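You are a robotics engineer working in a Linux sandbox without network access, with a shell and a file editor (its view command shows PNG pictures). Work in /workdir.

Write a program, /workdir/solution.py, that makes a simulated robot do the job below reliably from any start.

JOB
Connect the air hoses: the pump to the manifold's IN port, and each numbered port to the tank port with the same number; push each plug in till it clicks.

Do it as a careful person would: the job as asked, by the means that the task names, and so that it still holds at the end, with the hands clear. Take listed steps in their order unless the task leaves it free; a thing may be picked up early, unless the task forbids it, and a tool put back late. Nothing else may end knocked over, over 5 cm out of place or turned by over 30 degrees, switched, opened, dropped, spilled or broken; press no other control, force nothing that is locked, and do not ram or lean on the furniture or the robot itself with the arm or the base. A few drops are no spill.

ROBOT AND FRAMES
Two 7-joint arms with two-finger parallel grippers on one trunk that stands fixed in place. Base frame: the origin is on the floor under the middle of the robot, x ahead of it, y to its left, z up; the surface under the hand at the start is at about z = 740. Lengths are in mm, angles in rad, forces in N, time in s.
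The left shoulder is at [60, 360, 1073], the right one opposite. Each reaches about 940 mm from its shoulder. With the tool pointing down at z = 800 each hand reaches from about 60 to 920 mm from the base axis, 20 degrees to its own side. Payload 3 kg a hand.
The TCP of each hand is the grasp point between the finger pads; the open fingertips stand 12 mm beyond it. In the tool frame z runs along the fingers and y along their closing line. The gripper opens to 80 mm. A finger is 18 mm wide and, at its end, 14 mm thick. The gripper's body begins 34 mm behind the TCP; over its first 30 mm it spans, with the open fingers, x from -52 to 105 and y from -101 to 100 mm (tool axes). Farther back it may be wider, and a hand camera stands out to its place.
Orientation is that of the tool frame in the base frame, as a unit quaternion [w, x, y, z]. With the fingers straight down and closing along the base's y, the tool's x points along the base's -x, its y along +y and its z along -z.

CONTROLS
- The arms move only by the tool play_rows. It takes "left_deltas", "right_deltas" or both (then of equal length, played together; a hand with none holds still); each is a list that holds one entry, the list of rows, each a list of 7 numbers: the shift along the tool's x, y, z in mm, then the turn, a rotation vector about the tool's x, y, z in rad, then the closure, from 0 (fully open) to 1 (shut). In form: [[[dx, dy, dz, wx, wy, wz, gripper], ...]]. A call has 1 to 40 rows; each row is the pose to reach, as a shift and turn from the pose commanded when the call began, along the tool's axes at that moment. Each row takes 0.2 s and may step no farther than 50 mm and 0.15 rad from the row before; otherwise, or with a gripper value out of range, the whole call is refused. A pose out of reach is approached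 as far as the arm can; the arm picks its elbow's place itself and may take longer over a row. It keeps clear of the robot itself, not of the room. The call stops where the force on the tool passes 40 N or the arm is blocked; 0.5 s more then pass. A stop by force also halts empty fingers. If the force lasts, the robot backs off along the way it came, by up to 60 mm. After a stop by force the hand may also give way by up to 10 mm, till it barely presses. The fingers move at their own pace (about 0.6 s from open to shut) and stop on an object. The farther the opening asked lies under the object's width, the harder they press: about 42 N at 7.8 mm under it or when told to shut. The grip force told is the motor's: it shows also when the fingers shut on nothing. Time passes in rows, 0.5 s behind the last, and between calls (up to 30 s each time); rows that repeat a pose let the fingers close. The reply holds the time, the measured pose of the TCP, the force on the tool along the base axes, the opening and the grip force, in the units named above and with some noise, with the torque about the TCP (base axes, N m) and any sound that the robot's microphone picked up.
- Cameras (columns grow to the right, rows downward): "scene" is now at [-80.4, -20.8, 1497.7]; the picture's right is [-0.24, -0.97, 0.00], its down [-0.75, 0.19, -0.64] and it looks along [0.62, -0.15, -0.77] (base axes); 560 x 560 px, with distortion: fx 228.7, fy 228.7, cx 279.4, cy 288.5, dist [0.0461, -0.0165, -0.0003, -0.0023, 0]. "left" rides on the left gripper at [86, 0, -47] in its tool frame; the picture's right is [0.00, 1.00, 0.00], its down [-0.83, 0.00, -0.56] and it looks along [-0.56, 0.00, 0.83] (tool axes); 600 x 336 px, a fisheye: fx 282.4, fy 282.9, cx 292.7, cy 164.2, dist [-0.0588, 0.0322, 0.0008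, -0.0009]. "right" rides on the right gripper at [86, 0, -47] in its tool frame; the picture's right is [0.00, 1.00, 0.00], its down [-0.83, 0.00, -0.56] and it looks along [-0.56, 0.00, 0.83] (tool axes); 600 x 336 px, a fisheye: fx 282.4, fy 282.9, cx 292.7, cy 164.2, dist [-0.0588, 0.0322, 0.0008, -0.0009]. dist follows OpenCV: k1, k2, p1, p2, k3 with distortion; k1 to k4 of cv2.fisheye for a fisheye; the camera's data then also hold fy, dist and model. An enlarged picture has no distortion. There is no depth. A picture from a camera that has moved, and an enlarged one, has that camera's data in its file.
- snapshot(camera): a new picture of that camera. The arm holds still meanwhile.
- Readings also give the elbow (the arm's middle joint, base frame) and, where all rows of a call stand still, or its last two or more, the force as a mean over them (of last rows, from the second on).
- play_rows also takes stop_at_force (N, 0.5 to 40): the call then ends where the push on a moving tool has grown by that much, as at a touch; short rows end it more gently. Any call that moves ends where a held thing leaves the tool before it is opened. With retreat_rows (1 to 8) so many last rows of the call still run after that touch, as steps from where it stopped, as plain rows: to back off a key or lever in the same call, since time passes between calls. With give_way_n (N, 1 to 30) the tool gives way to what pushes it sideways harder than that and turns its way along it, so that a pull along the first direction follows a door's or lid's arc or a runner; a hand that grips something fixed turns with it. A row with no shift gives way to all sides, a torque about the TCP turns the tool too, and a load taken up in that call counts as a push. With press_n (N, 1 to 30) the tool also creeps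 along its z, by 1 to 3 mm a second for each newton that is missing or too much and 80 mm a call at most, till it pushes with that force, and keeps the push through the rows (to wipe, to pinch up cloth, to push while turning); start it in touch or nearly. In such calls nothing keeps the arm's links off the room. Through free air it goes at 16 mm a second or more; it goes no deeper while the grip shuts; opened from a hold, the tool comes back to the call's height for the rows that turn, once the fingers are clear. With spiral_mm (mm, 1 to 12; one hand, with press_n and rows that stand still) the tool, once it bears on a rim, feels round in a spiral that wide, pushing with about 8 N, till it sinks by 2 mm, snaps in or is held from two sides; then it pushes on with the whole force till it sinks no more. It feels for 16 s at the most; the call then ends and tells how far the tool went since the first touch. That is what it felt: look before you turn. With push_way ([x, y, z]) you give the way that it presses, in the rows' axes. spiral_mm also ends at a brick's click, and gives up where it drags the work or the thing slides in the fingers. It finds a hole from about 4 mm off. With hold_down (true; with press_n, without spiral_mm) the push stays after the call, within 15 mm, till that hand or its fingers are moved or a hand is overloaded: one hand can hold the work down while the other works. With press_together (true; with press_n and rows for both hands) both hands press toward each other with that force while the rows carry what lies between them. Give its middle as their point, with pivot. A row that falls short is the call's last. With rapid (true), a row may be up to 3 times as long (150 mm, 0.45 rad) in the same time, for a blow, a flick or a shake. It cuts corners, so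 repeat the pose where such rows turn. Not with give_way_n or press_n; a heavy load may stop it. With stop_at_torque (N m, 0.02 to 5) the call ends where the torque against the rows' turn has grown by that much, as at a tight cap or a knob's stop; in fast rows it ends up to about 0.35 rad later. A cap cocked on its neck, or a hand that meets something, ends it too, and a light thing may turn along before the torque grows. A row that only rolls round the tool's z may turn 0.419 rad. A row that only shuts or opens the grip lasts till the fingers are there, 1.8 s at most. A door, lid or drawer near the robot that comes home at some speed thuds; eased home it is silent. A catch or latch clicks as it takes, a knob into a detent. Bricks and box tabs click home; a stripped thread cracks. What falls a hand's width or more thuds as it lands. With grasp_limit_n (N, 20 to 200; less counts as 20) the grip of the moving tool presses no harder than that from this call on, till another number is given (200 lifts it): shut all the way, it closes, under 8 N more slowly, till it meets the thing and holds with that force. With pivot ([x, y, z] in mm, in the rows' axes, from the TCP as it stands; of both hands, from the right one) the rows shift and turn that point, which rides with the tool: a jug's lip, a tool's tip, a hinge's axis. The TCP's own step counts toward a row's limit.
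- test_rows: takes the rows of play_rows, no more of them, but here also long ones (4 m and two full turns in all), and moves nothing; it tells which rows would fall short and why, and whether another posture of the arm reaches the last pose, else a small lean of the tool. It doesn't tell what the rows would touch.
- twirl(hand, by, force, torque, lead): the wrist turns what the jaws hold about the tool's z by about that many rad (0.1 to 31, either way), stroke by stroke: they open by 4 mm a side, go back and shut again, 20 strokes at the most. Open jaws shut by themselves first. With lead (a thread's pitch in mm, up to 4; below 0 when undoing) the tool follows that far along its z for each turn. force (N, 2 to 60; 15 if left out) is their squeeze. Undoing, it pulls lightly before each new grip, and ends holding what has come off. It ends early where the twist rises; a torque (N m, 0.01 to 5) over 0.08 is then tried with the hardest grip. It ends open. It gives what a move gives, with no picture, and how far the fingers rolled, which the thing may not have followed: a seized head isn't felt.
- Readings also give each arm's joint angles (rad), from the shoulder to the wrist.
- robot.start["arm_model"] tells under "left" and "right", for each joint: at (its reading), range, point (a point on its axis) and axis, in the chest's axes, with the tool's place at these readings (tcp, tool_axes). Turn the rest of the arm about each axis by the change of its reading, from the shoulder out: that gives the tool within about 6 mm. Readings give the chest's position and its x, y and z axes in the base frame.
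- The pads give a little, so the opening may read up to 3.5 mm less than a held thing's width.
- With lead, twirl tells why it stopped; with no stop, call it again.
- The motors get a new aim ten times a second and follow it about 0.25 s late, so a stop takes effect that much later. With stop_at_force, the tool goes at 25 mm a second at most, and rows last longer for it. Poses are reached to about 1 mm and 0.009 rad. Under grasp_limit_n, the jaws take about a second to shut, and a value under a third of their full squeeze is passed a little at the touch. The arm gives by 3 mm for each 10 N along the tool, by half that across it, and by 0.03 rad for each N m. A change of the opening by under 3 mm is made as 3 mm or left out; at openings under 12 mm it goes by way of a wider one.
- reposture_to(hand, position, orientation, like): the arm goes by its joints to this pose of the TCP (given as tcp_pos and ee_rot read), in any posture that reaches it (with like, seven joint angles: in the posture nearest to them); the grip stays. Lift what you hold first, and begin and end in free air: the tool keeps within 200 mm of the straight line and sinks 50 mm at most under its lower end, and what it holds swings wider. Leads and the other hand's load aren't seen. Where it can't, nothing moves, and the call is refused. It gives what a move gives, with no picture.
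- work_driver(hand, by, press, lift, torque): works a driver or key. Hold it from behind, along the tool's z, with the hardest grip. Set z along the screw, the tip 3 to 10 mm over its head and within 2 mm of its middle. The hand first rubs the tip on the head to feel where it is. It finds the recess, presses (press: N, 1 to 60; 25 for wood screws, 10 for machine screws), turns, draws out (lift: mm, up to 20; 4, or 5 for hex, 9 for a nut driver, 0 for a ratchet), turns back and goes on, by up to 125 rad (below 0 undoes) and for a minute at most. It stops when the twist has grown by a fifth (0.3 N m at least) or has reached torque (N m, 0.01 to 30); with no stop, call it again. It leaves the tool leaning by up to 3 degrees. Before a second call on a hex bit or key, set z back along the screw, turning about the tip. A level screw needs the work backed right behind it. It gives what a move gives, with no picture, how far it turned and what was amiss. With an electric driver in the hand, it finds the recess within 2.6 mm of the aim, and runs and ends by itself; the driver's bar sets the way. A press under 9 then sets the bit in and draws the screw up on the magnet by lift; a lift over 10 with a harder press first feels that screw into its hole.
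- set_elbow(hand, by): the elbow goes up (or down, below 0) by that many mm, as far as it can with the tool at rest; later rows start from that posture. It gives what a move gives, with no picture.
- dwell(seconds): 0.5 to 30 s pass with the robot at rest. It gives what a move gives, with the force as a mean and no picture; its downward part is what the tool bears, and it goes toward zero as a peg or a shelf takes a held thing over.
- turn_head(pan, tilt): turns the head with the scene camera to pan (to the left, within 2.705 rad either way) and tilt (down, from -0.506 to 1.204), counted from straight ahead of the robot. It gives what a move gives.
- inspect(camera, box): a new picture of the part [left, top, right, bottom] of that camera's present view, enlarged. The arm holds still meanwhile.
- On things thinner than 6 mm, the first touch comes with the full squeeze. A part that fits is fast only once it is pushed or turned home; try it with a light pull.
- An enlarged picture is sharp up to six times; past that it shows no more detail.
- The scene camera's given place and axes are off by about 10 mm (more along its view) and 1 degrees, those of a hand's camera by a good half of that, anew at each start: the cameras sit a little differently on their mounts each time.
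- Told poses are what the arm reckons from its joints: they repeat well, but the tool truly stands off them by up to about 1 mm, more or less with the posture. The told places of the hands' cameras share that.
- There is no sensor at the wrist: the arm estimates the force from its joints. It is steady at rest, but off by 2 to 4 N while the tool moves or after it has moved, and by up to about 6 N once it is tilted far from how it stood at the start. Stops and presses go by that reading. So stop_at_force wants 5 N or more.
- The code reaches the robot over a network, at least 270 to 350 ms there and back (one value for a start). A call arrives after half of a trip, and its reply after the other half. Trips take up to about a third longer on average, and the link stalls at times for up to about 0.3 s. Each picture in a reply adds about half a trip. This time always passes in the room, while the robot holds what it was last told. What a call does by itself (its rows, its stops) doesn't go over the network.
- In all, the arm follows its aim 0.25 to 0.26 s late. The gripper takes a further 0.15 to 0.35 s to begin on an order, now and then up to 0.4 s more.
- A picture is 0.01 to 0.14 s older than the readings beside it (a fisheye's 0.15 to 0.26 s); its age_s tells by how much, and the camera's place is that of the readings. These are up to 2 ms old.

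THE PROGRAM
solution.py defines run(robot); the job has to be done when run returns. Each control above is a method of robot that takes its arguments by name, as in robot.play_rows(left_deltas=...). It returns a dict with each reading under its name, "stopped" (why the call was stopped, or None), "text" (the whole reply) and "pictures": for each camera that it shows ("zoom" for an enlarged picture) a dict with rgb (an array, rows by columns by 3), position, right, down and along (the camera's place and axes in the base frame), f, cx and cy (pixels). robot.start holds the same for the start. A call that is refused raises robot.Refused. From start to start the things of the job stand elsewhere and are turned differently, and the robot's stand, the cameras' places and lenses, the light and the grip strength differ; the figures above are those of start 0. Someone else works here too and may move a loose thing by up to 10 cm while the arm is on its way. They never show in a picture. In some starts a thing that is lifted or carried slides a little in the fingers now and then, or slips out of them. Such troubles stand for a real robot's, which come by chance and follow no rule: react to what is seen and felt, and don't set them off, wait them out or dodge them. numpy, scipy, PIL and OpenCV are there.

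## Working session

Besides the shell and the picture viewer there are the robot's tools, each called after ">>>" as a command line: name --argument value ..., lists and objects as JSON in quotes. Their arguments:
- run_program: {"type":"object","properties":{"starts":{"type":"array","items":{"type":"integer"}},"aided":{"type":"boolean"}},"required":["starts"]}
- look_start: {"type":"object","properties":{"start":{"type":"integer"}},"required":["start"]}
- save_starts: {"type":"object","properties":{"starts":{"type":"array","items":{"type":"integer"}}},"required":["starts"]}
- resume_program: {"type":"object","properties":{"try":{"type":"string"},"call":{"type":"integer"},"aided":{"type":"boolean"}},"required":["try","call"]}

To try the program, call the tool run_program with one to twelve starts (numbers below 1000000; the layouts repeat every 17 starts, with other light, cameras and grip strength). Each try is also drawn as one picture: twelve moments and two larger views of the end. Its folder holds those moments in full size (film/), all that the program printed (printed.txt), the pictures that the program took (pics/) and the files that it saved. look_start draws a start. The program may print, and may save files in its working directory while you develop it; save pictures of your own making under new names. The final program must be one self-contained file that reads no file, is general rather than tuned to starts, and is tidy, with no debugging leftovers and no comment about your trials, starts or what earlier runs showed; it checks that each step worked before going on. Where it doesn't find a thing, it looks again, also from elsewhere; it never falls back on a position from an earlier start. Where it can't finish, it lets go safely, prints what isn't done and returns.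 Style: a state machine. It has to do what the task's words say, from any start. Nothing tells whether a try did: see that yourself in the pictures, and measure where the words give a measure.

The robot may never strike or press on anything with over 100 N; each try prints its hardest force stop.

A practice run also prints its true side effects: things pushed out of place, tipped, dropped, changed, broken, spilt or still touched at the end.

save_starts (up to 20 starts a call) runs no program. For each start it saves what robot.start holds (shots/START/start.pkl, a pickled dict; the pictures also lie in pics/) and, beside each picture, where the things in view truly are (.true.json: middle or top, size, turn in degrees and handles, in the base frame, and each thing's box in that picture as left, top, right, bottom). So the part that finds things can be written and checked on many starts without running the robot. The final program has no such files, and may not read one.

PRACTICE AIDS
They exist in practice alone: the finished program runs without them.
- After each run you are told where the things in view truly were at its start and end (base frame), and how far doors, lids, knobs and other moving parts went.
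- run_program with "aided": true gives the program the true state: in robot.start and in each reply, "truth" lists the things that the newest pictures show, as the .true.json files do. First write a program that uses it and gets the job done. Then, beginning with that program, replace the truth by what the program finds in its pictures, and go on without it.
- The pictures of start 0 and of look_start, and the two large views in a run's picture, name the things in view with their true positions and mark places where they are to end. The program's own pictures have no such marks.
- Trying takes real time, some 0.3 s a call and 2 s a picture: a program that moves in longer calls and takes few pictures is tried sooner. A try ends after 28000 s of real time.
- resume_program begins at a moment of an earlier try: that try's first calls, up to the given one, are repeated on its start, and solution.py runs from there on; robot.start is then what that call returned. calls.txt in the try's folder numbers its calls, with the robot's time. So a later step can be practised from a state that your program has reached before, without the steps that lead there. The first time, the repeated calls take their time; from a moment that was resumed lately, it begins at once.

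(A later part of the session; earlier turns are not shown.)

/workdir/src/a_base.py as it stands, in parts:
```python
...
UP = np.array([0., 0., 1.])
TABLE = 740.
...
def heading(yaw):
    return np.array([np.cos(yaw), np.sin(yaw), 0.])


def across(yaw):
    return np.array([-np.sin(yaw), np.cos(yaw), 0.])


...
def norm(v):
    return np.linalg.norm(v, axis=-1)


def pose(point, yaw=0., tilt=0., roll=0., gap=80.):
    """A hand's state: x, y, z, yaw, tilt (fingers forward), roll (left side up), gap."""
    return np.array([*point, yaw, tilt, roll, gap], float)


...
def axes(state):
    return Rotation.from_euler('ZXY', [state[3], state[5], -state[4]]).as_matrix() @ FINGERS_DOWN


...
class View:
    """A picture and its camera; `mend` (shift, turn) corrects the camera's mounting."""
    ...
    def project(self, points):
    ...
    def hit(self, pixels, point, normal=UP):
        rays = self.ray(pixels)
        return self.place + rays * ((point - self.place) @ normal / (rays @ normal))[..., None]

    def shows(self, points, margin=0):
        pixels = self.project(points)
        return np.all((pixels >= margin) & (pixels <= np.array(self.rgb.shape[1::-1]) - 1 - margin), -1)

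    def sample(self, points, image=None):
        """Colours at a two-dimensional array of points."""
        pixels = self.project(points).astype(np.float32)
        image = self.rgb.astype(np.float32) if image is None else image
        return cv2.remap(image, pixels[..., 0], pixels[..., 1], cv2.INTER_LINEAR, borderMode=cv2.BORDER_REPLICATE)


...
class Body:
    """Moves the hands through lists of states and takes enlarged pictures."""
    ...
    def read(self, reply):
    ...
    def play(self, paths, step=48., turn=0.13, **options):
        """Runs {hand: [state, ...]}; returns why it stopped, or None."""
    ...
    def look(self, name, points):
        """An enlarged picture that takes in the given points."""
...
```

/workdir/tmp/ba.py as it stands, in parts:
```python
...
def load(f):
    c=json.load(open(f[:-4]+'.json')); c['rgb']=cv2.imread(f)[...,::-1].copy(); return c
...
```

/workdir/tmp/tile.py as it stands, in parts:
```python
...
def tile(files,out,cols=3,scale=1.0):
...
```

```bash
cd /workdir; cat > tmp/c1.py <<'E'
exec(open('src/a_base.py').read())
import pickle
np.set_printoptions(precision=1,suppress=True,linewidth=200)
for st,M in((10,[785,-338.5,787]),(14,[727,-226.5,787])):
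    s0=pickle.load(open(f'shots/{st}/start.pkl','rb'))
    class R: start=s0
    b=Body(R); pc,Rc=b.mount['right']
    s=pose((0,0,0),0.5,0.58,0.5); T=axes(s); s[:3]=M-T@Rc[:,2]*200-T@pc
    print(s)
    for p in [(-20,-101,-34),(-31,-101,-110),(-52,-45,-46),(-52,-101,-46),(-52,0,-46),(-9,-54,12),(20,-101,-34),(9,-54,12)]: print(p,s[:3]+T@p-M)
E
python3 tmp/c1.py; cat runs/017_start10/calls.txt | head -14
cat > tmp/v2.py <<'E'
import pickle,sys,cv2,numpy as np,glob
rows=[]
for d in sorted(glob.glob('runs/017_*')):
    log=pickle.load(open(d+'/log.pkl','rb'))
    ims=[x['rgb'][...,::-1] for x in log['staged']+log['close'][2:3]+log['cal'][3:4]]
    rows.append(np.hstack([cv2.resize(i,(380,380),interpolation=cv2.INTER_AREA) for i in ims]))
cv2.imwrite('tmp/a.png',np.vstack(rows[:5]))
E
python3 tmp/v2.py
```

```text
[ 728.4 -415.3  859.2    0.5    0.6    0.5   80. ]
(-20, -101, -34) [  -6.7 -172.1   58.3]
(-31, -101, -110) [ -19.2 -217.   119.4]
(-52, -45, -46) [  -6.2 -130.9  109.4]
(-52, -101, -46) [  17.4 -174.    82.5]
(-52, 0, -46) [-25.1 -96.3 131. ]
(-9, -54, 12) [ -22.6 -109.5   41.8]
(20, -101, -34) [ -41.1 -178.9   39.1]
(9, -54, 12) [ -38.1 -112.6   33.2]
[ 670.  -301.9  860.1    0.5    0.6    0.5   80. ]
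(-20, -101, -34) [  -7.1 -170.7   59.3]
(-31, -101, -110) [ -19.6 -215.5  120.4]
(-52, -45, -46) [  -6.6 -129.5  110.3]
(-52, -101, -46) [  17.  -172.6   83.5]
(-52, 0, -46) [-25.5 -94.8 131.9]
(-9, -54, 12) [ -23.  -108.1   42.8]
(20, -101, -34) [ -41.5 -177.5   40.1]
(9, -54, 12) [ -38.5 -111.1   34.1]
1 3.1 s play_rows
2 4.6 s turn_head
3 4.9 s snapshot
4 5.3 s inspect
5 5.9 s inspect
6 6.4 s inspect
7 6.9 s snapshot
8 10.2 s play_rows
9 10.6 s inspect
10 12.4 s play_rows
11 12.8 s inspect
12 15.1 s play_rows
13 15.6 s inspect
14 17.6 s play_rows
```

View /workdir/tmp/a.png

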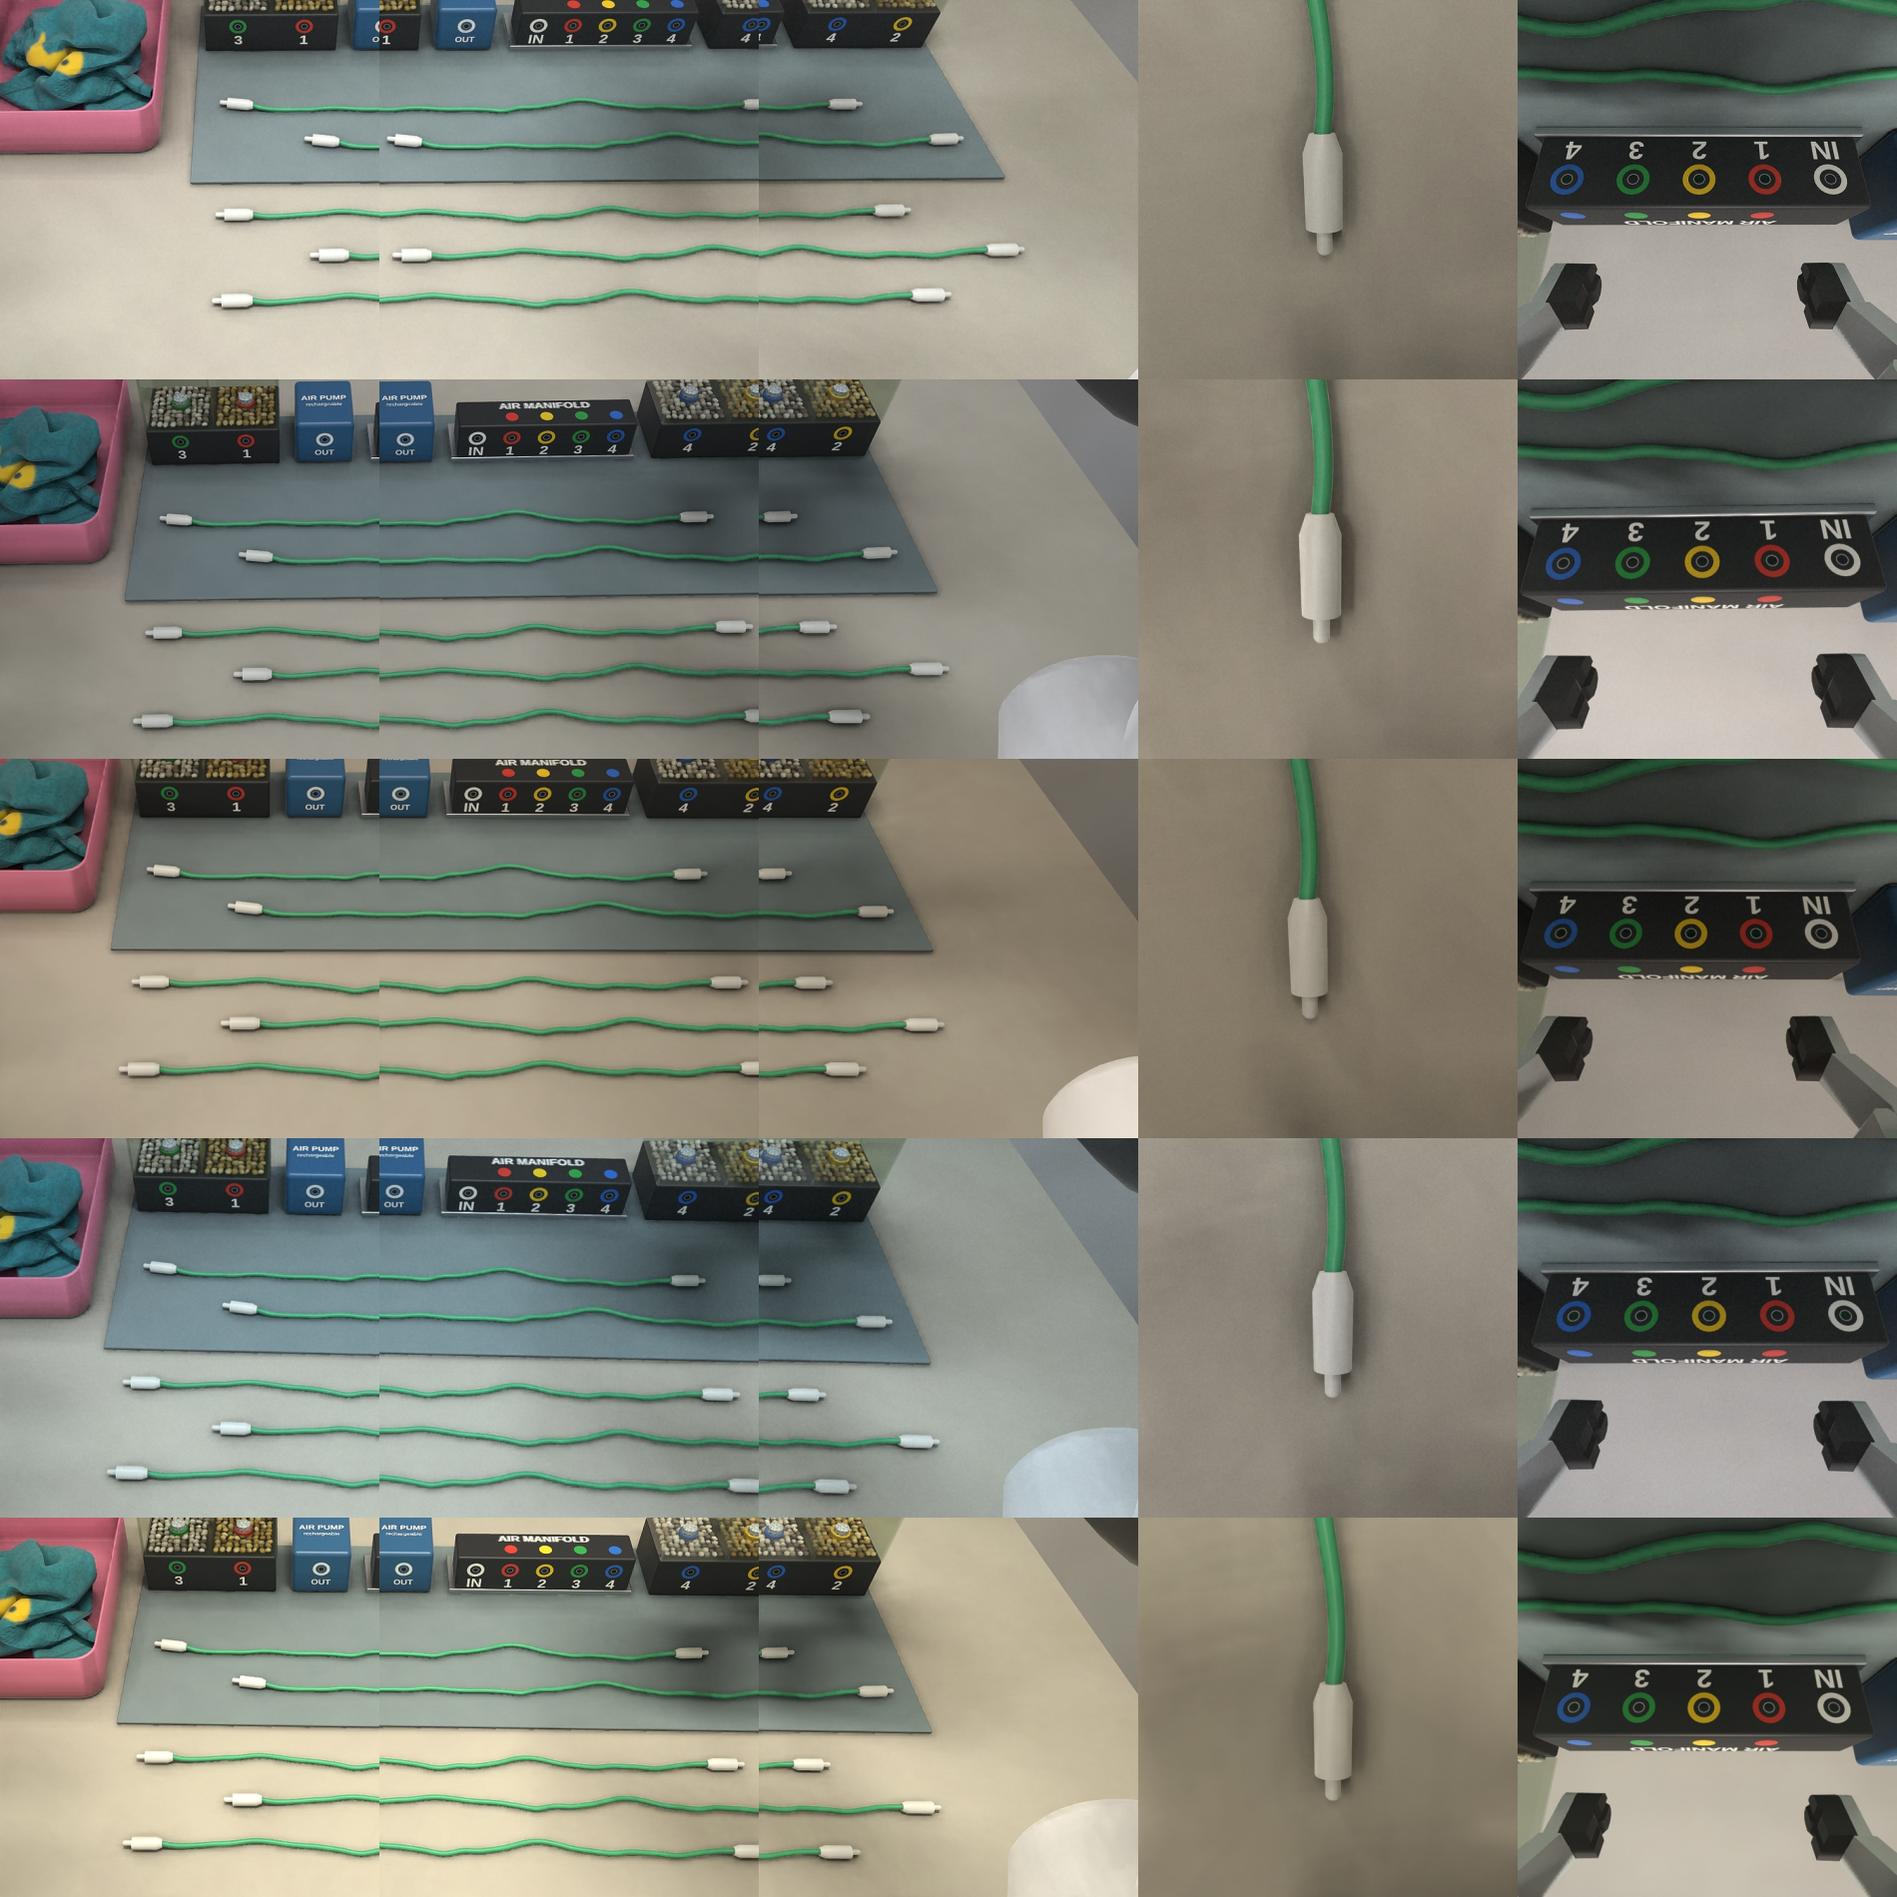

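```bash
cd /workdir; cat > src/b_rings.py <<'E'


# ---------------------------------------------------------------- ports

PORT_HEIGHT = TABLE + 47.
RING_INNER, RING_OUTER = 6.8, 11.


def circle(yaw, count):
    """Unit vectors round the axis heading(yaw)."""
    angle = np.linspace(0, 2 * np.pi, count, endpoint=False)[:, None]
    return np.cos(angle) * across(yaw) + np.sin(angle) * UP


def ring_score(view, centres, yaw):
    """How clearly a bright ring on a darker face stands at each of a grid of points."""
    bright = np.log(cv2.GaussianBlur(view.rgb.max(2).astype(np.float32), (0, 0), 0.6) + 25)
    contrast = []
    for way in circle(yaw, 12):
        inner, band, outer = (view.sample(centres + way * r, bright) for r in (5, 8.9, 13))
        contrast.append(band - np.maximum(inner, outer))
    return np.sort(contrast, 0)[1:6].mean(0) * view.shows(centres, 12)


def peaks(score, least, spacing):
    """Row and column of the local maxima, best first."""
    top = cv2.dilate(score.astype(np.float32), np.ones((spacing, spacing), np.uint8))
    found = np.argwhere((score.astype(np.float32) >= top) & (score > least))
    return found[np.argsort(-score[tuple(found.T)])]


def edge_offsets(slope, offsets):
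    """For each row of slopes, where the strongest edge lies."""
    weight = np.clip(slope - 0.5 * slope.max(1, keepdims=True), 0, None) + 1e-9
    return weight @ offsets / weight.sum(1)


def fit_ring(view, centre, yaw, free_yaw=False):
    """The ring's middle (its distance from its size), its yaw, and the share of it that fits."""
    image = cv2.GaussianBlur(view.rgb.astype(np.float32), (0, 0), 0.6)
    offsets = np.arange(-2, 2.01, 0.1)
    middle = (RING_INNER + RING_OUTER) / 2
    angle = np.linspace(0, 2 * np.pi, 60, endpoint=False)
    pixel = norm(centre - view.place) / view.focal[0]
    for _ in range(4):
        ways = circle(yaw, len(angle))[:, None]
        colour = np.median(view.sample(centre + ways * middle, image), (0, 1))
        radii = []
        for radius, sign in ((RING_INNER, -1), (RING_OUTER, 1)):
            strip = view.sample(centre + ways * (radius + sign * offsets)[:, None], image)
            step = colour - np.median(strip[:, -1], 0)
            slope = -np.gradient(strip @ step / (step @ step + 1), axis=1)
            radii.append(radius + sign * edge_offsets(slope, offsets))
        pixels = view.project(centre + ways[:, 0] * np.mean(radii, 0)[:, None])

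        def misfit(x):
            return norm(view.hit(pixels, x[:3], heading(x[3] if free_yaw else yaw)) - x[:3]) - middle

        tolerance = 0.1 + 0.3 * pixel
        fit = least_squares(lambda x: np.r_[misfit(x), 0.01 * (x[:3] - centre), x[3] - yaw], np.r_[centre, yaw],
                            loss='cauchy', f_scale=tolerance, x_scale=[1, 1, 1, 0.1], max_nfev=15)
        centre, yaw = fit.x[:3], fit.x[3]
    width = radii[1] - radii[0] - (RING_OUTER - RING_INNER)
    return centre, yaw, np.mean((abs(misfit(fit.x)) < tolerance) & (abs(width) < 0.5 + pixel))
E
cat > tmp/p1.py <<'E'
import pickle,glob,time
exec(open('src/a_base.py').read()+open('src/b_rings.py').read())
np.set_printoptions(precision=2,suppress=True,linewidth=200)
for d in sorted(glob.glob('runs/017_*')):
    log=pickle.load(open(d+'/log.pkl','rb')); print(d)
    t=time.time()
    for data in log['first']:
        v=View(data)
        X,Y=np.meshgrid(np.arange(620,900,1.5),np.arange(-750,350,1.5)); G=np.stack([X,Y,X*0+PORT_HEIGHT],-1)
        keep=v.shows(G).any(1); G=G[keep]
        s=ring_score(v,G,0)
        out=[]
        for i,j in peaks(s,0.02,11)[:12]:
            c,y,q=fit_ring(v,G[i,j],0,True)
            c2=v.hit(v.project(c),UP*PORT_HEIGHT)
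            out.append(f'({c2[0]:.0f},{c2[1]:.0f} s{s[i,j]:.2f} q{q:.2f} y{np.degrees(y):.0f} d{norm(c-v.place)-norm(c2-v.place):.0f})')
        print('  ',' '.join(out))
    print(time.time()-t)
E
python3 tmp/p1.py
```

```text
runs/017_start10
   (787,-39 s0.80 q1.00 y1 d-38) (786,47 s0.61 q1.00 y1 d-40)
   (789,-235 s1.04 q1.00 y1 d-38) (789,-325 s0.96 q1.00 y1 d-39) (789,-280 s0.75 q1.00 y1 d-36) (790,-369 s0.66 q1.00 y1 d-38) (790,-414 s0.66 q1.00 y1 d-34) (788,-142 s0.55 q1.00 y1 d-41) (787,-39 s0.30 q0.92 y1 d-42)
   (791,-596 s0.98 q1.00 y1 d-35) (791,-512 s0.71 q1.00 y1 d-34)
0.7382059097290039
runs/017_start14
   (721,36 s0.78 q1.00 y-0 d23) (719,117 s0.67 q1.00 y-0 d26) (723,-62 s0.54 q1.00 y-0 d18) (777,54 s0.09 q0.25 y-3 d-11) (804,146 s0.08 q0.25 y-5 d-74) (790,146 s0.07 q0.40 y-2 d-78) (782,96 s0.06 q0.25 y13 d-46) (767,129 s0.04 q0.18 y-6 d-30) (631,209 s0.03 q0.18 y18 d74) (821,104 s0.02 q0.23 y-4 d12)
   (726,-152 s1.11 q1.00 y-0 d15) (728,-238 s0.98 q1.00 y-0 d13) (727,-195 s0.84 q1.00 y-0 d16) (730,-325 s0.75 q1.00 y-0 d10) (732,-421 s0.73 q1.00 y0 d6) (729,-281 s0.61 q1.00 y-0 d12) (724,-62 s0.54 q1.00 y-0 d19) (790,-494 s0.06 q0.23 y-19 d12) (764,-450 s0.04 q0.27 y-7 d-7)
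   (734,-505 s1.00 q1.00 y-0 d-2) (732,-421 s0.73 q1.00 y-0 d8) (796,-444 s0.04 q0.28 y-0 d-13) (764,-450 s0.04 q0.17 y-4 d-4) (789,-494 s0.04 q0.22 y-15 d20) (822,-476 s0.02 q0.25 y-14 d34)
1.062741756439209
runs/017_start2
   (768,48 s0.84 q1.00 y0 d-28) (768,-54 s0.62 q1.00 y0 d-31) (769,133 s0.58 q1.00 y-0 d-29) (820,146 s0.04 q0.30 y-6 d-73)
   (768,-146 s1.04 q1.00 y-0 d-29) (768,-235 s1.01 q1.00 y-0 d-31) (768,-191 s0.80 q1.00 y0 d-30) (768,-324 s0.67 q1.00 y0 d-30) (768,-422 s0.64 q1.00 y0 d-30) (768,-54 s0.62 q1.00 y0 d-32) (768,-280 s0.55 q1.00 y-0 d-30)
   (768,-506 s0.95 q1.00 y-0 d-32) (768,-422 s0.65 q1.00 y-0 d-31)
0.7063241004943848
runs/017_start3
   (737,51 s0.74 q1.00 y-1 d-6) (740,135 s0.56 q1.00 y-1 d-8) (734,-49 s0.53 q1.00 y-1 d-7) (802,52 s0.04 q0.17 y-5 d-26) (816,164 s0.02 q0.32 y3 d-96) (790,147 s0.02 q0.32 y-7 d-51)
   (732,-141 s0.93 q1.00 y-2 d-7) (729,-228 s0.89 q1.00 y-2 d-4) (730,-185 s0.73 q1.00 y-2 d-5) (727,-316 s0.69 q1.00 y-2 d-4) (724,-412 s0.65 q1.00 y-2 d-5) (728,-272 s0.59 q1.00 y-2 d-7) (734,-49 s0.52 q1.00 y-2 d-9) (779,-486 s0.06 q0.38 y-23 d-11) (788,-437 s0.03 q0.28 y-0 d-28) (705,-169 s0.02 q0.12 y1 d-153)
   (722,-495 s0.85 q1.00 y-2 d-4) (724,-412 s0.66 q1.00 y-2 d-3) (778,-486 s0.06 q0.20 y-15 d20) (788,-436 s0.04 q0.22 y-0 d-8)
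0.9737229347229004
runs/017_start7
   (741,40 s0.84 q1.00 y-1 d9) (740,-59 s0.62 q1.00 y-1 d8) (742,122 s0.62 q1.00 y-1 d14) (791,134 s0.08 q0.27 y-7 d-68) (805,99 s0.06 q0.28 y18 d-26) (799,57 s0.03 q0.28 y-3 d-19)
   (737,-235 s1.13 q1.00 y-1 d8) (738,-149 s1.10 q1.00 y-1 d8) (738,-192 s0.87 q1.00 y-1 d9) (734,-417 s0.74 q1.00 y-2 d8) (736,-322 s0.71 q1.00 y-1 d7) (736,-279 s0.68 q1.00 y-2 d7) (740,-59 s0.62 q1.00 y-1 d8) (790,-491 s0.07 q0.38 y-27 d5)
   (733,-500 s1.01 q1.00 y-1 d6) (734,-418 s0.77 q1.00 y-1 d9) (789,-491 s0.09 q0.20 y-14 d13)
0.8206586837768555
runs/017_start8
   (732,25 s0.76 q1.00 y1 d-13) (731,109 s0.53 q1.00 y1 d-17) (733,-76 s0.53 q1.00 y1 d-14) (796,86 s0.08 q0.22 y16 d-71) (806,139 s0.05 q0.28 y-2 d-108) (796,26 s0.05 q0.17 y-2 d69) (794,113 s0.04 q0.18 y12 d-30)
   (734,-168 s1.12 q1.00 y1 d-13) (735,-256 s0.91 q1.00 y1 d-12) (735,-212 s0.77 q1.00 y1 d-11) (737,-440 s0.68 q1.00 y1 d-11) (736,-343 s0.67 q1.00 y1 d-12) (735,-299 s0.61 q1.00 y1 d-13) (733,-76 s0.54 q1.00 y1 d-15)
   (738,-523 s0.94 q1.00 y1 d-11) (737,-440 s0.71 q1.00 y1 d-11) (795,-513 s0.07 q0.40 y-33 d11)
0.9056224822998047
```

```bash
cd /workdir; cat >> src/b_rings.py <<'E'


def tint(view, centre, yaw):
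    """The ring's colour, apart from its brightness."""
    colour = np.median(view.sample(centre + 8.9 * circle(yaw, 24)[None]), (0, 1)) + 10
    return colour / colour.sum()


def rings_on_face(view, centre, yaw, width, height=30):
    """The rings within a window of the upright plane through `centre`."""
    side, up = np.meshgrid(np.arange(-width, width, 1.), np.arange(-height, height, 1.))
    grid = centre + side[..., None] * across(yaw) + up[..., None] * UP
    fits = [fit_ring(view, grid[i, j], yaw) for i, j in peaks(ring_score(view, grid, yaw), 0.15, 21)[:6]]
    return [(found, share) for found, _, share in fits if share > 0.55]


def sight_error(view, mend, point, seen, depth_weight):
    """How far a camera with this mend would see `point` from where it saw it (camera axes)."""
    local = Rotation.from_rotvec(mend[3:]).inv().apply((point - view.told_place) @ view.told_axes - mend[:3])
    way, error = seen / norm(seen), local - seen
    return error - (1 - depth_weight) * way * (error @ way)
E
cat > src/c_plugs.py <<'E'


# ---------------------------------------------------------------- plugs and hoses

# The plug's outline: distance from its middle toward the nose, and radius.
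PLUG_PROFILE = np.array([(-20, 4.2), (-14, 6.5), (11, 6.5), (11, 2.75), (19.5, 2.75)])
TAIL, SHOULDER, NOSE, BARREL = -20., 11., 20., 6.5


def plug_outline(view, centre, way):
    """Points on the outline of a plug as the view sees it, and the outward normals there."""
    sight = centre - view.place
    side = np.cross(way, sight)
    side /= norm(side)
    near = np.cross(way, side)
    along = np.r_[-18.5, -16, np.arange(-12, 10.1, 2), 14, 16, 18]
    radius = np.interp(along, *PLUG_PROFILE.T)[:, None]
    points = [centre + along[:, None] * way + sign * radius * side for sign in (1, -1)]
    normals = [np.tile(sign * side, (len(along), 1)) for sign in (1, -1)]
    for end, radius, sign, spots in ((TAIL, 4.2, -1, (-2, -1, 0, 1, 2)), (SHOULDER, BARREL, 1, (-5.5, -4.8, -4, 4, 4.8, 5.5))):
        spots = np.array(spots, float)[:, None]
        points.append(centre + end * way + spots * side + np.sqrt(radius**2 - spots**2) * near)
        normals.append(np.tile(sign * way, (len(spots), 1)))
    return np.concatenate(points), np.concatenate(normals)


def fit_plug(view, centre, yaw, reach=5.):
    """Lays the plug's outline on the picture's edges; returns middle, yaw and the share that fits."""
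    image = np.log(cv2.GaussianBlur(view.rgb.astype(np.float32), (0, 0), 0.7) + 30)
    pixel = norm(centre - view.place) / view.focal[0]
    points, normals = plug_outline(view, centre, heading(yaw))
    step = max(0.5 * pixel, 0.2)
    offsets = np.arange(-reach - 6, reach + 6, step)
    strip = view.sample(points[:, None] + normals[:, None] * offsets[:, None], image)
    return strip
E
cat > tmp/p2.py <<'E'
import pickle,glob,time
exec(open('src/a_base.py').read()+open('src/b_rings.py').read())
np.set_printoptions(precision=2,suppress=True,linewidth=200)
res={}
for d in sorted(glob.glob('runs/01[67]_*')):
    log=pickle.load(open(d+'/log.pkl','rb')); print(d)
    pl=np.array([x['centre'] for x in log['first_truth'] if x['name']=='hose plug']).reshape(5,2,3)
    a,c=pl.mean(0); yaw=np.arctan2(*(a-c)[1::-1])-np.pi/2; U,V=heading(yaw),across(yaw)
    M=pl.mean((0,1))+U*(50+76)-V*57; M[2]=787
    obs=[];t=time.time()
    for k,data in enumerate(log['cal']):
        v=View(data)
        for c,q in rings_on_face(v,M,yaw,115):
            i=int(round((c-M)@V/44))+2
            obs.append((k,i,v,(c-v.place)@v.axes,q))
    def solve(obs,dw,free_scale=False):
        def f(x):
            pts=x[6:9]+np.arange(-2,3)[:,None]*across(x[9])*x[10]
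            return np.concatenate([sight_error(v,x[:6],pts[i],s*(x[11] if free_scale else 1),dw) for k,i,v,s,q in obs])
        return least_squares(f,np.r_[np.zeros(6),M,yaw,44,1],loss='soft_l1',f_scale=0.3)
    print(len(obs),'minq',min(o[4] for o in obs),time.time()-t,'M',M)
    for name,sub,dw,fs in (('all',None,0.05,True),('all dw',None,0.3,False),('sub',(0,2,3,4,7),0.3,False),('sub2',(2,3,4,5),0.3,False)):
        s=solve([o for o in obs if sub is None or o[0] in sub],dw,fs); x=s.x
        print(' ',name,x[:3],np.degrees(x[3:6]),x[6:9]-M,np.degrees(x[9]-yaw).round(2),x[10:].round(4),'rms',np.sqrt(np.mean(s.fun**2)).round(3))
        if name=='all': res[d]=x
pickle.dump(res,open('tmp/cal.pkl','wb'))
E
python3 tmp/p2.py
```

```text
runs/016_start0
39 minq 0.8166666666666667 1.0002326965332031 M [ 737.22 -222.3   787.  ]
  all [ -0.78   1.52 233.41] [-2.14  1.69 -0.58] [ 0.5  -1.58  2.09] 0.93 [-2.78 -0.06] rms 4.404
  all dw [6.14 6.82 8.12] [-0.54 -0.62  0.  ] [-0.69 -1.46  1.5 ] 0.03 [43.07  1.  ] rms 25.179
  sub [5.59 7.19 8.1 ] [-0.38 -0.53 -0.  ] [-0.57 -1.78  1.39] -0.02 [43.08  1.  ] rms 32.104
  sub2 [5.27 6.36 7.26] [-0.67 -0.59  0.15] [-0.99 -2.12  1.54] -0.22 [43.21  1.  ] rms 0.235
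runs/017_start10
40 minq 1.0 0.9564340114593506 M [ 784.39 -338.77  787.  ]
  all [ 4.31  3.02 -6.48] [ 0.37 -0.62  0.59] [-1.29 -0.86  1.73] -0.58 [43.49  1.01] rms 0.251
  all dw [ 4.27  3.04 -5.4 ] [ 0.37 -0.62  0.51] [-1.27 -0.9   1.73] -0.47 [43.28  1.  ] rms 0.261
  sub [ 5.37  3.96 -5.54] [ 0.57 -0.84  0.55] [-1.25 -0.77  1.9 ] -0.62 [43.26  1.  ] rms 0.194
  sub2 [ 5.19  3.65 -3.91] [ 0.16 -0.88  0.58] [ 0.71 -1.1   1.86] -0.66 [43.31  1.  ] rms 0.158
runs/017_start14
40 minq 0.9833333333333333 0.851320743560791 M [ 727.  -226.7  787. ]
  all [ 2.13  0.84 11.06] [ 0.15 -0.75  0.83] [-0.04 -1.26  1.83] -0.17 [42.12  0.97] rms 0.422
  all dw [2.54 0.51 5.21] [ 0.09 -0.89  0.83] [-0.17 -1.54  1.71] -0.15 [43.35  1.  ] rms 0.469
  sub [6.24 2.08 4.79] [ 0.36 -1.47  1.13] [-0.23 -0.37  2.9 ] -0.72 [43.32  1.  ] rms 0.36
  sub2 [ 6.23 -0.12  6.21] [-0.25 -2.    1.39] [ 0.73 -1.97  1.64] -1.12 [43.34  1.  ] rms 0.193
runs/017_start2
40 minq 0.8833333333333333 0.948871374130249 M [ 777.  -226.5  787. ]
  all [ 2.92  5.48 -0.67] [ 0.2   0.58 -0.17] [-0.69 -3.35  1.97] 0.4 [42.11  0.97] rms 0.44
  all dw [ 3.52  5.39 -6.5 ] [ 0.14  0.5  -0.14] [-0.69 -3.19  1.93] 0.37 [43.22  1.  ] rms 0.45
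  sub [ 8.49  7.42 -6.89] [ 0.43 -0.62  0.56] [-0.57 -3.03  2.78] -0.71 [43.16  1.  ] rms 0.297
  sub2 [ 8.47  7.95 -6.49] [ 0.75 -0.91  0.64] [-0.63 -3.87  2.07] -0.82 [43.29  1.  ] rms 0.285
runs/017_start3
40 minq 1.0 0.8649818897247314 M [ 727.05 -229.52  787.  ]
  all [-0.05  3.96 -0.55] [ 0.3  -0.76  0.01] [-0.21 -1.43  1.32] -0.06 [43.82  1.01] rms 0.131
  all dw [-0.17  4.    1.42] [ 0.3  -0.75 -0.04] [-0.17 -1.56  1.37] 0.02 [43.41  1.  ] rms 0.245
  sub [-0.48  4.41  1.17] [ 0.39 -0.7  -0.04] [-0.33 -1.64  1.5 ] 0.03 [43.41  1.  ] rms 0.249
  sub2 [0.   4.73 0.83] [ 0.5  -0.77 -0.09] [-0.69 -1.45  1.68] 0.09 [43.41  1.  ] rms 0.12
runs/017_start7
40 minq 1.0 0.9263083934783936 M [ 737.51 -224.96  787.  ]
  all [ 2.28 -5.33 -2.19] [-0.02 -0.78 -0.21] [ 0.36 -1.28  0.6 ] -0.27 [42.81  0.99] rms 0.409
  all dw [ 1.78 -5.48 -5.05] [-0.02 -0.74 -0.25] [ 0.33 -1.73  0.57] -0.25 [43.36  1.  ] rms 0.425
  sub [ 4.7  -4.21 -5.61] [ 0.09 -1.49  0.26] [ 0.39 -2.34  1.53] -1.18 [43.33  1.  ] rms 0.333
  sub2 [ 7.36 -6.08 -5.56] [-0.08 -1.9   0.34] [-0.26 -0.83  0.48] -1.11 [43.34  1.  ] rms 0.261
runs/017_start8
40 minq 1.0 0.869441032409668 M [ 733.44 -242.4   787.  ]
  all [-5.89  4.28 -4.41] [-0.35  0.51 -0.18] [ 0.29 -0.02  2.04] 0.1 [44.11  1.02] rms 0.157
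  all dw [-5.68  4.34 -0.36] [-0.34  0.51 -0.18] [0.31 0.12 2.11] 0.1 [43.29  1.  ] rms 0.226
  sub [-4.91  5.03 -1.02] [-0.32  0.35 -0.08] [0.32 0.08 3.  ] -0.06 [43.3  1. ] rms 0.207
  sub2 [-4.87  2.89 -0.36] [-0.71  0.25 -0.06] [ 0.32 -0.05  2.  ] -0.11 [43.24  1.  ] rms 0.216
```

```bash
cd /workdir; sed -i 's/RING_INNER, RING_OUTER = 6.8, 11./RING_INNER, RING_OUTER = 7., 11.08/' src/b_rings.py; cat > tmp/p2.py <<'E'
import pickle,glob,time
exec(open('src/a_base.py').read()+open('src/b_rings.py').read())
np.set_printoptions(precision=2,suppress=True,linewidth=200)
res={}
for d in sorted(glob.glob('runs/017_*')):
    log=pickle.load(open(d+'/log.pkl','rb')); print(d)
    pl=np.array([x['centre'] for x in log['first_truth'] if x['name']=='hose plug']).reshape(5,2,3)
    a,c=pl.mean(0); yaw=np.arctan2(*(a-c)[1::-1])-np.pi/2; U,V=heading(yaw),across(yaw)
    M=pl.mean((0,1))+U*(50+76)-V*57; M[2]=787
    obs=[];t=time.time()
    for k,data in enumerate(log['cal']):
        v=View(data)
        for c,q in rings_on_face(v,M,yaw,115):
            i=int(round((c-M)@V/44))+2
            obs.append((k,i,v,(c-v.place)@v.axes,q))
    def solve(obs,dw,free_scale=False):
        def f(x):
            pts=x[6:9]+np.arange(-2,3)[:,None]*across(x[9])*44
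            return np.concatenate([sight_error(v,x[:6],pts[i],s*np.array([1,1,x[10] if free_scale else 1])*x[11],dw) for k,i,v,s,q in obs])
        return least_squares(f,np.r_[np.zeros(6),M,yaw,1,1],loss='soft_l1',f_scale=0.3)
    for name,sub,dw,fs in (('all',None,0.3,False),('all f',None,0.3,True),('sub',(0,2,3,4,7),0.3,True),('sub2',(2,3,4,5),0.3,True)):
        o=[o for o in obs if sub is None or o[0] in sub]
        s=solve(o,dw,fs); x=s.x
        print(' ',name,x[:3],np.degrees(x[3:6]),x[6:9]-M,np.degrees(x[9]-yaw).round(2),(x[10:]*100-100),'rms',np.sqrt(np.mean(s.fun**2)).round(3))
        if name=='all f':
            res[d]=x
            print('     ',*[s.fun.reshape(-1,3)[[a[0]==k for a in o]].mean(0) for k in range(8)])
print([ (d['f'],d['cx'],d['cy'],d['age_s']) for d in log['cal']])
pickle.dump(res,open('tmp/cal.pkl','wb'))
E
python3 tmp/p2.py
```

```text
runs/017_start10
  all [ 4.49  2.85 -9.04] [ 0.33 -0.65  0.56] [-1.32 -0.91  1.67] -0.54 [0.   0.08] rms 0.262
  all f [ 4.5   2.88 -8.77] [ 0.34 -0.66  0.56] [-1.33 -0.91  1.69] -0.54 [-0.14  0.09] rms 0.263
      [ 0.06 -0.12  0.03] [-0.2  -0.05 -0.01] [-0.13  0.25  0.02] [0.34 0.44 0.06] [-0.02 -0.31 -0.14] [0.22 0.49 0.16] [-0.55 -0.31  0.07] [ 0.18 -0.14 -0.15]
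  sub [ 5.47  3.88 -8.25] [ 0.55 -0.85  0.58] [-1.34 -0.79  1.88] -0.66 [-0.47  0.1 ] rms 0.201
  sub2 [ 5.35  3.69 -5.75] [ 0.16 -0.91  0.6 ] [ 0.65 -1.13  1.91] -0.69 [-0.73  0.01] rms 0.168
runs/017_start14
  all [2.42 0.31 2.16] [ 0.08 -0.84  0.77] [-0.33 -1.52  1.61] -0.07 [ 0.21 -0.15] rms 0.484
  all f [2.49 0.41 3.18] [ 0.09 -0.86  0.8 ] [-0.34 -1.53  1.68] -0.11 [-0.55 -0.11] rms 0.482
      [ 0.77 -1.15  0.21] [-0.25 -0.28  0.08] [-0.27  0.05  0.14] [ 1.01 -0.05  0.23] [-0.26 -0.26 -0.24] [-0.13  0.46  0.08] [-0.16  0.58 -0.11] [ 0.74  0.21 -0.48]
  sub [6.5  2.31 6.24] [ 0.42 -1.54  1.13] [-0.32 -0.32  3.05] -0.72 [-2.42 -0.04] rms 0.363
  sub2 [ 6.27 -0.33  7.77] [-0.39 -2.02  1.42] [ 1.08 -1.97  1.75] -1.17 [-2.18 -0.03] rms 0.195
runs/017_start2
  all [  4.04   5.22 -10.48] [ 0.11  0.38 -0.01] [-0.76 -3.22  1.83] 0.19 [0.   0.23] rms 0.446
  all f [  4.03   5.23 -10.38] [ 0.11  0.38 -0.01] [-0.76 -3.22  1.83] 0.19 [-0.05  0.23] rms 0.446
      [ 0.27 -0.08 -0.19] [-0.56 -0.92 -0.05] [-0.25 -0.48 -0.12] [ 1.4   0.73 -0.03] [ 0.09 -0.05 -0.07] [-0.17 -0.06  0.14] [-0.19  0.32  0.14] [0.28 0.26 0.09]
  sub [ 8.74  7.3  -9.68] [ 0.41 -0.64  0.62] [-0.7  -3.03  2.71] -0.78 [-0.68  0.35] rms 0.303
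  sub2 [  9.2    8.19 -13.1 ] [ 0.9  -1.05  0.78] [-1.28 -3.86  1.88] -1.06 [ 1.37 -0.02] rms 0.265
runs/017_start3
  all [-0.23  3.95 -1.37] [ 0.3  -0.74 -0.05] [-0.23 -1.58  1.31] 0.04 [ 0.   -0.23] rms 0.245
  all f [-0.23  4.02 -0.15] [ 0.3  -0.74 -0.05] [-0.25 -1.59  1.39] 0.03 [-0.65 -0.19] rms 0.241
      [-0.09 -0.11  0.61] [ 0.34 -0.03  0.21] [-0.06 -0.06  0.03] [-0.05  0.17 -0.04] [-0.12  0.22 -0.06] [ 0.26 -0.06  0.06] [-0.14 -0.13 -0.21] [ 0.09  0.03 -0.49]
  sub [-0.53  4.4  -0.8 ] [ 0.39 -0.7  -0.05] [-0.4  -1.66  1.45] 0.05 [-0.44 -0.18] rms 0.243
  sub2 [-0.04  4.84 -2.02] [ 0.55 -0.76 -0.1 ] [-0.91 -1.48  1.66] 0.11 [-0.05 -0.22] rms 0.105
runs/017_start7
  all [ 1.93 -5.74 -8.29] [-0.05 -0.78 -0.22] [ 0.29 -1.79  0.51] -0.31 [-0.37 -0.09] rms 0.42
  all f [ 1.86 -5.64 -7.35] [-0.03 -0.76 -0.23] [ 0.28 -1.77  0.56] -0.29 [-0.47 -0.07] rms 0.422
      [0.22 0.29 0.44] [-0.31  0.49  0.2 ] [0.02 0.59 0.04] [ 1.24 -0.17 -0.21] [-0.04  0.22 -0.09] [-0.07 -0.53  0.  ] [-0.25 -0.31 -0.13] [ 0.05 -0.79 -0.25]
  sub [ 4.9  -4.62 -9.28] [ 0.04 -1.53  0.31] [ 0.34 -2.4   1.41] -1.25 [ 0.18 -0.08] rms 0.326
  sub2 [ 7.72 -6.18 -9.61] [-0.05 -1.95  0.42] [-0.49 -0.83  0.43] -1.24 [ 0.3  -0.06] rms 0.239
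runs/017_start8
  all [-5.73  4.28 -3.88] [-0.35  0.5  -0.16] [0.27 0.1  2.03] 0.07 [0.  0.1] rms 0.208
  all f [-5.73  4.27 -4.09] [-0.35  0.49 -0.15] [0.28 0.1  2.02] 0.07 [0.11 0.09] rms 0.208
      [ 0.12  0.03 -0.45] [-0.04  0.11 -0.11] [-0.3   0.06  0.12] [ 0.28 -0.28 -0.15] [ 0.24  0.11 -0.1 ] [-0.28  0.08  0.08] [-0.12 -0.03  0.2 ] [ 0.06 -0.15  0.26]
  sub [-5.09  4.93 -4.61] [-0.34  0.38 -0.09] [0.28 0.08 2.91] -0.05 [0.09 0.05] rms 0.186
  sub2 [-5.02  3.05 -5.5 ] [-0.59  0.26 -0.03] [-0.08 -0.08  1.92] -0.15 [0.62 0.11] rms 0.172
[(894.1, 373.6, 345.9, 0.211), (605.5, 395.7, 292.9, 0.212), (710.0, 334.0, 278.0, 0.226), (417.4, 297.8, 283.9, 0.227), (603.8, 297.4, 314.9, 0.209), (708.4, 260.5, 278.0, 0.202), (602.6, 206.7, 291.5, 0.203), (888.4, 226.1, 343.7, 0.211)]
```

```bash
cd /workdir; cat > tmp/e18.py <<'E'

np.set_printoptions(precision=2,suppress=True,linewidth=200)
import pickle
def cube(c,r): return np.array(c)+r*np.array([[1,0,0],[-1,0,0],[0,1,0],[0,-1,0],[0,0,1],[0,0,-1]])
def run(robot):
    b=Body(robot); log=[]
    b.play({'left':[pose((450,400,1050))],'right':[pose((600,-400,1050))]})
    t=robot.snapshot(camera='scene')['truth']
    pl=np.array([x['centre'] for x in t if x['name']=='hose plug']).reshape(5,2,3)
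    a,c=pl.mean(0); yaw=np.arctan2(*(a-c)[1::-1])-np.pi/2; U,V=heading(yaw),across(yaw)
    M=pl.mean((0,1))+U*(50+76)-V*57; M[2]=787
    def at(dyaw,tilt,roll,dist):
        s=pose((0,0,0),yaw+dyaw,tilt,roll); T=axes(s); pc,Rc=b.mount['right']
        s[:3]=M-T@Rc[:,2]*dist-T@pc; return s
    for other in [(0,0.45,0.6,220),(0,0.45,-0.6,220),(0,0,0,230),(0.7,0.3,0,260)]:
        b.play({'right':[at(*other)]})
        b.play({'right':[at(0,0.58,0,170)]})
        for k in range(3):
            v=b.look('right',[M+V*d for d in(-60,60)])
            r=[c for c,q in rings_on_face(v,M,yaw,20)]
            print(other,k,v.told_place,v.told_axes[:,2]*100,r[0])
        print(b.now['right']-b.aim['right'],b.reply['right_joint angles'])
E
cat src/a_base.py src/b_rings.py tmp/e18.py > solution.py
```

```text
(no output)
```

>>> run_program --starts '[2]' --aided true

```text
start 2: the program ran to its end; ended at 26 s after 22 calls; force stops 0; side effects: none; picture: runs/018_start2/film.png
truly, at the start (base frame, mm): green air hose middle [727.0, -130.0, 748.0]; hose plug middle [727.0, 140.0, 751.0], turned -101.0 degrees; hose plug middle [727.0, -399.0, 751.0], turned -6.0 degrees; green air hose middle [689.0, -230.0, 748.0]; hose plug middle [689.0, 40.0, 751.0], turned -95.0 degrees; hose plug middle [689.0, -499.0, 751.0], turned -5.0 degrees; green air hose middle [651.0, -130.0, 748.0]; hose plug middle [651.0, 140.0, 751.0], turned -129.0 degrees; hose plug middle [651.0, -399.0, 751.0], turned -4.0 degrees; green air hose middle [613.0, -230.0, 748.0]; hose plug middle [613.0, 40.0, 751.0], turned -30.0 degrees; hose plug middle [613.0, -499.0, 751.0], turned -5.0 degrees; green air hose middle [575.0, -130.0, 748.0]; hose plug middle [575.0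, 140.0, 751.0], turned -30.0 degrees; hose plug middle [575.0, -399.0, 751.0], turned -5.0 degrees; green and red twin tank middle [822.0, 95.0, 822.0], turned -90.0 degrees
truly, at the end (base frame, mm): green air hose middle [727.0, -130.0, 748.0]; hose plug middle [727.0, 140.0, 751.0], turned -101.0 degrees; hose plug middle [727.0, -399.0, 751.0], turned -6.0 degrees; green air hose middle [689.0, -230.0, 748.0]; hose plug middle [689.0, 40.0, 751.0], turned -95.0 degrees; hose plug middle [689.0, -499.0, 751.0], turned -5.0 degrees; green air hose middle [651.0, -130.0, 748.0]; hose plug middle [651.0, 140.0, 751.0], turned -129.0 degrees; hose plug middle [651.0, -399.0, 751.0], turned -4.0 degrees; green air hose middle [613.0, -230.0, 748.0]; hose plug middle [613.0, 40.0, 751.0], turned -30.0 degrees; hose plug middle [613.0, -499.0, 751.0], turned -5.0 degrees; green air hose middle [575.0, -130.0, 748.0]; hose plug middle [575.0, 140.0, 751.0], turned -30.0 degrees; hose plug middle [575.0, -399.0, 751.0], turned -5.0 degrees; air manifold middle [812.0, -228.0, 776.0], turned -90.0 degrees
(0, 0.45, 0.6, 220) 0 [ 620.6 -227.2  852.7] [ 92.38  -0.3  -38.3 ] [ 783.41 -235.59  780.  ]
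(0, 0.45, 0.6, 220) 1 [ 620.6 -227.   852.7] [ 92.38  -0.26 -38.29] [ 783.38 -235.14  779.96]
(0, 0.45, 0.6, 220) 2 [ 620.6 -227.   852.8] [ 92.38  -0.26 -38.29] [ 783.35 -235.12  780.04]
[-0.2  -0.37  0.43  0.    0.    0.    0.1 ] [0.646, 0.642, -0.332, 2.021, 0.864, -0.045, -0.443]
(0, 0.45, -0.6, 220) 0 [ 620.7 -226.1  852.2] [ 92.43  -0.66 -38.16] [ 783.07 -235.42  779.36]
(0, 0.45, -0.6, 220) 1 [ 620.6 -225.6  852.2] [ 92.43  -0.63 -38.17] [ 783.21 -235.09  779.89]
(0, 0.45, -0.6, 220) 2 [ 620.6 -225.7  852.2] [ 92.42  -0.63 -38.18] [ 783.26 -235.09  780.02]
[ 0.3  -0.87  1.03 -0.01  0.   -0.    0.1 ] [0.658, 0.646, -0.34, 2.019, 0.883, -0.047, -0.449]
(0, 0, 0, 230) 0 [ 620.5 -227.2  852.7] [ 92.4    0.3  -38.22] [ 783.05 -235.    780.57]
(0, 0, 0, 230) 1 [ 620.5 -227.1  852.7] [ 92.38   0.33 -38.28] [ 783.34 -234.89  780.12]
(0, 0, 0, 230) 2 [ 620.5 -227.1  852.7] [ 92.37   0.33 -38.29] [ 783.28 -234.91  780.15]
[-0.1   0.63  0.33  0.    0.    0.01  0.1 ] [0.646, 0.646, -0.325, 2.011, 0.929, -0.045, -0.503]
(0.7, 0.3, 0, 260) 0 [ 620.7 -226.1  852.6] [ 92.36  -0.45 -38.33] [ 783.32 -235.43  780.02]
(0.7, 0.3, 0, 260) 1 [ 620.6 -226.2  852.7] [ 92.35  -0.4  -38.35] [ 783.21 -235.24  780.04]
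(0.7, 0.3, 0, 260) 2 [ 620.6 -226.2  852.7] [ 92.35  -0.4  -38.35] [ 783.2  -235.22  780.02]
[ 0.4  -0.27  1.23 -0.    0.    0.    0.1 ] [0.665, 0.648, -0.349, 2.012, 0.909, -0.035, -0.473]
```

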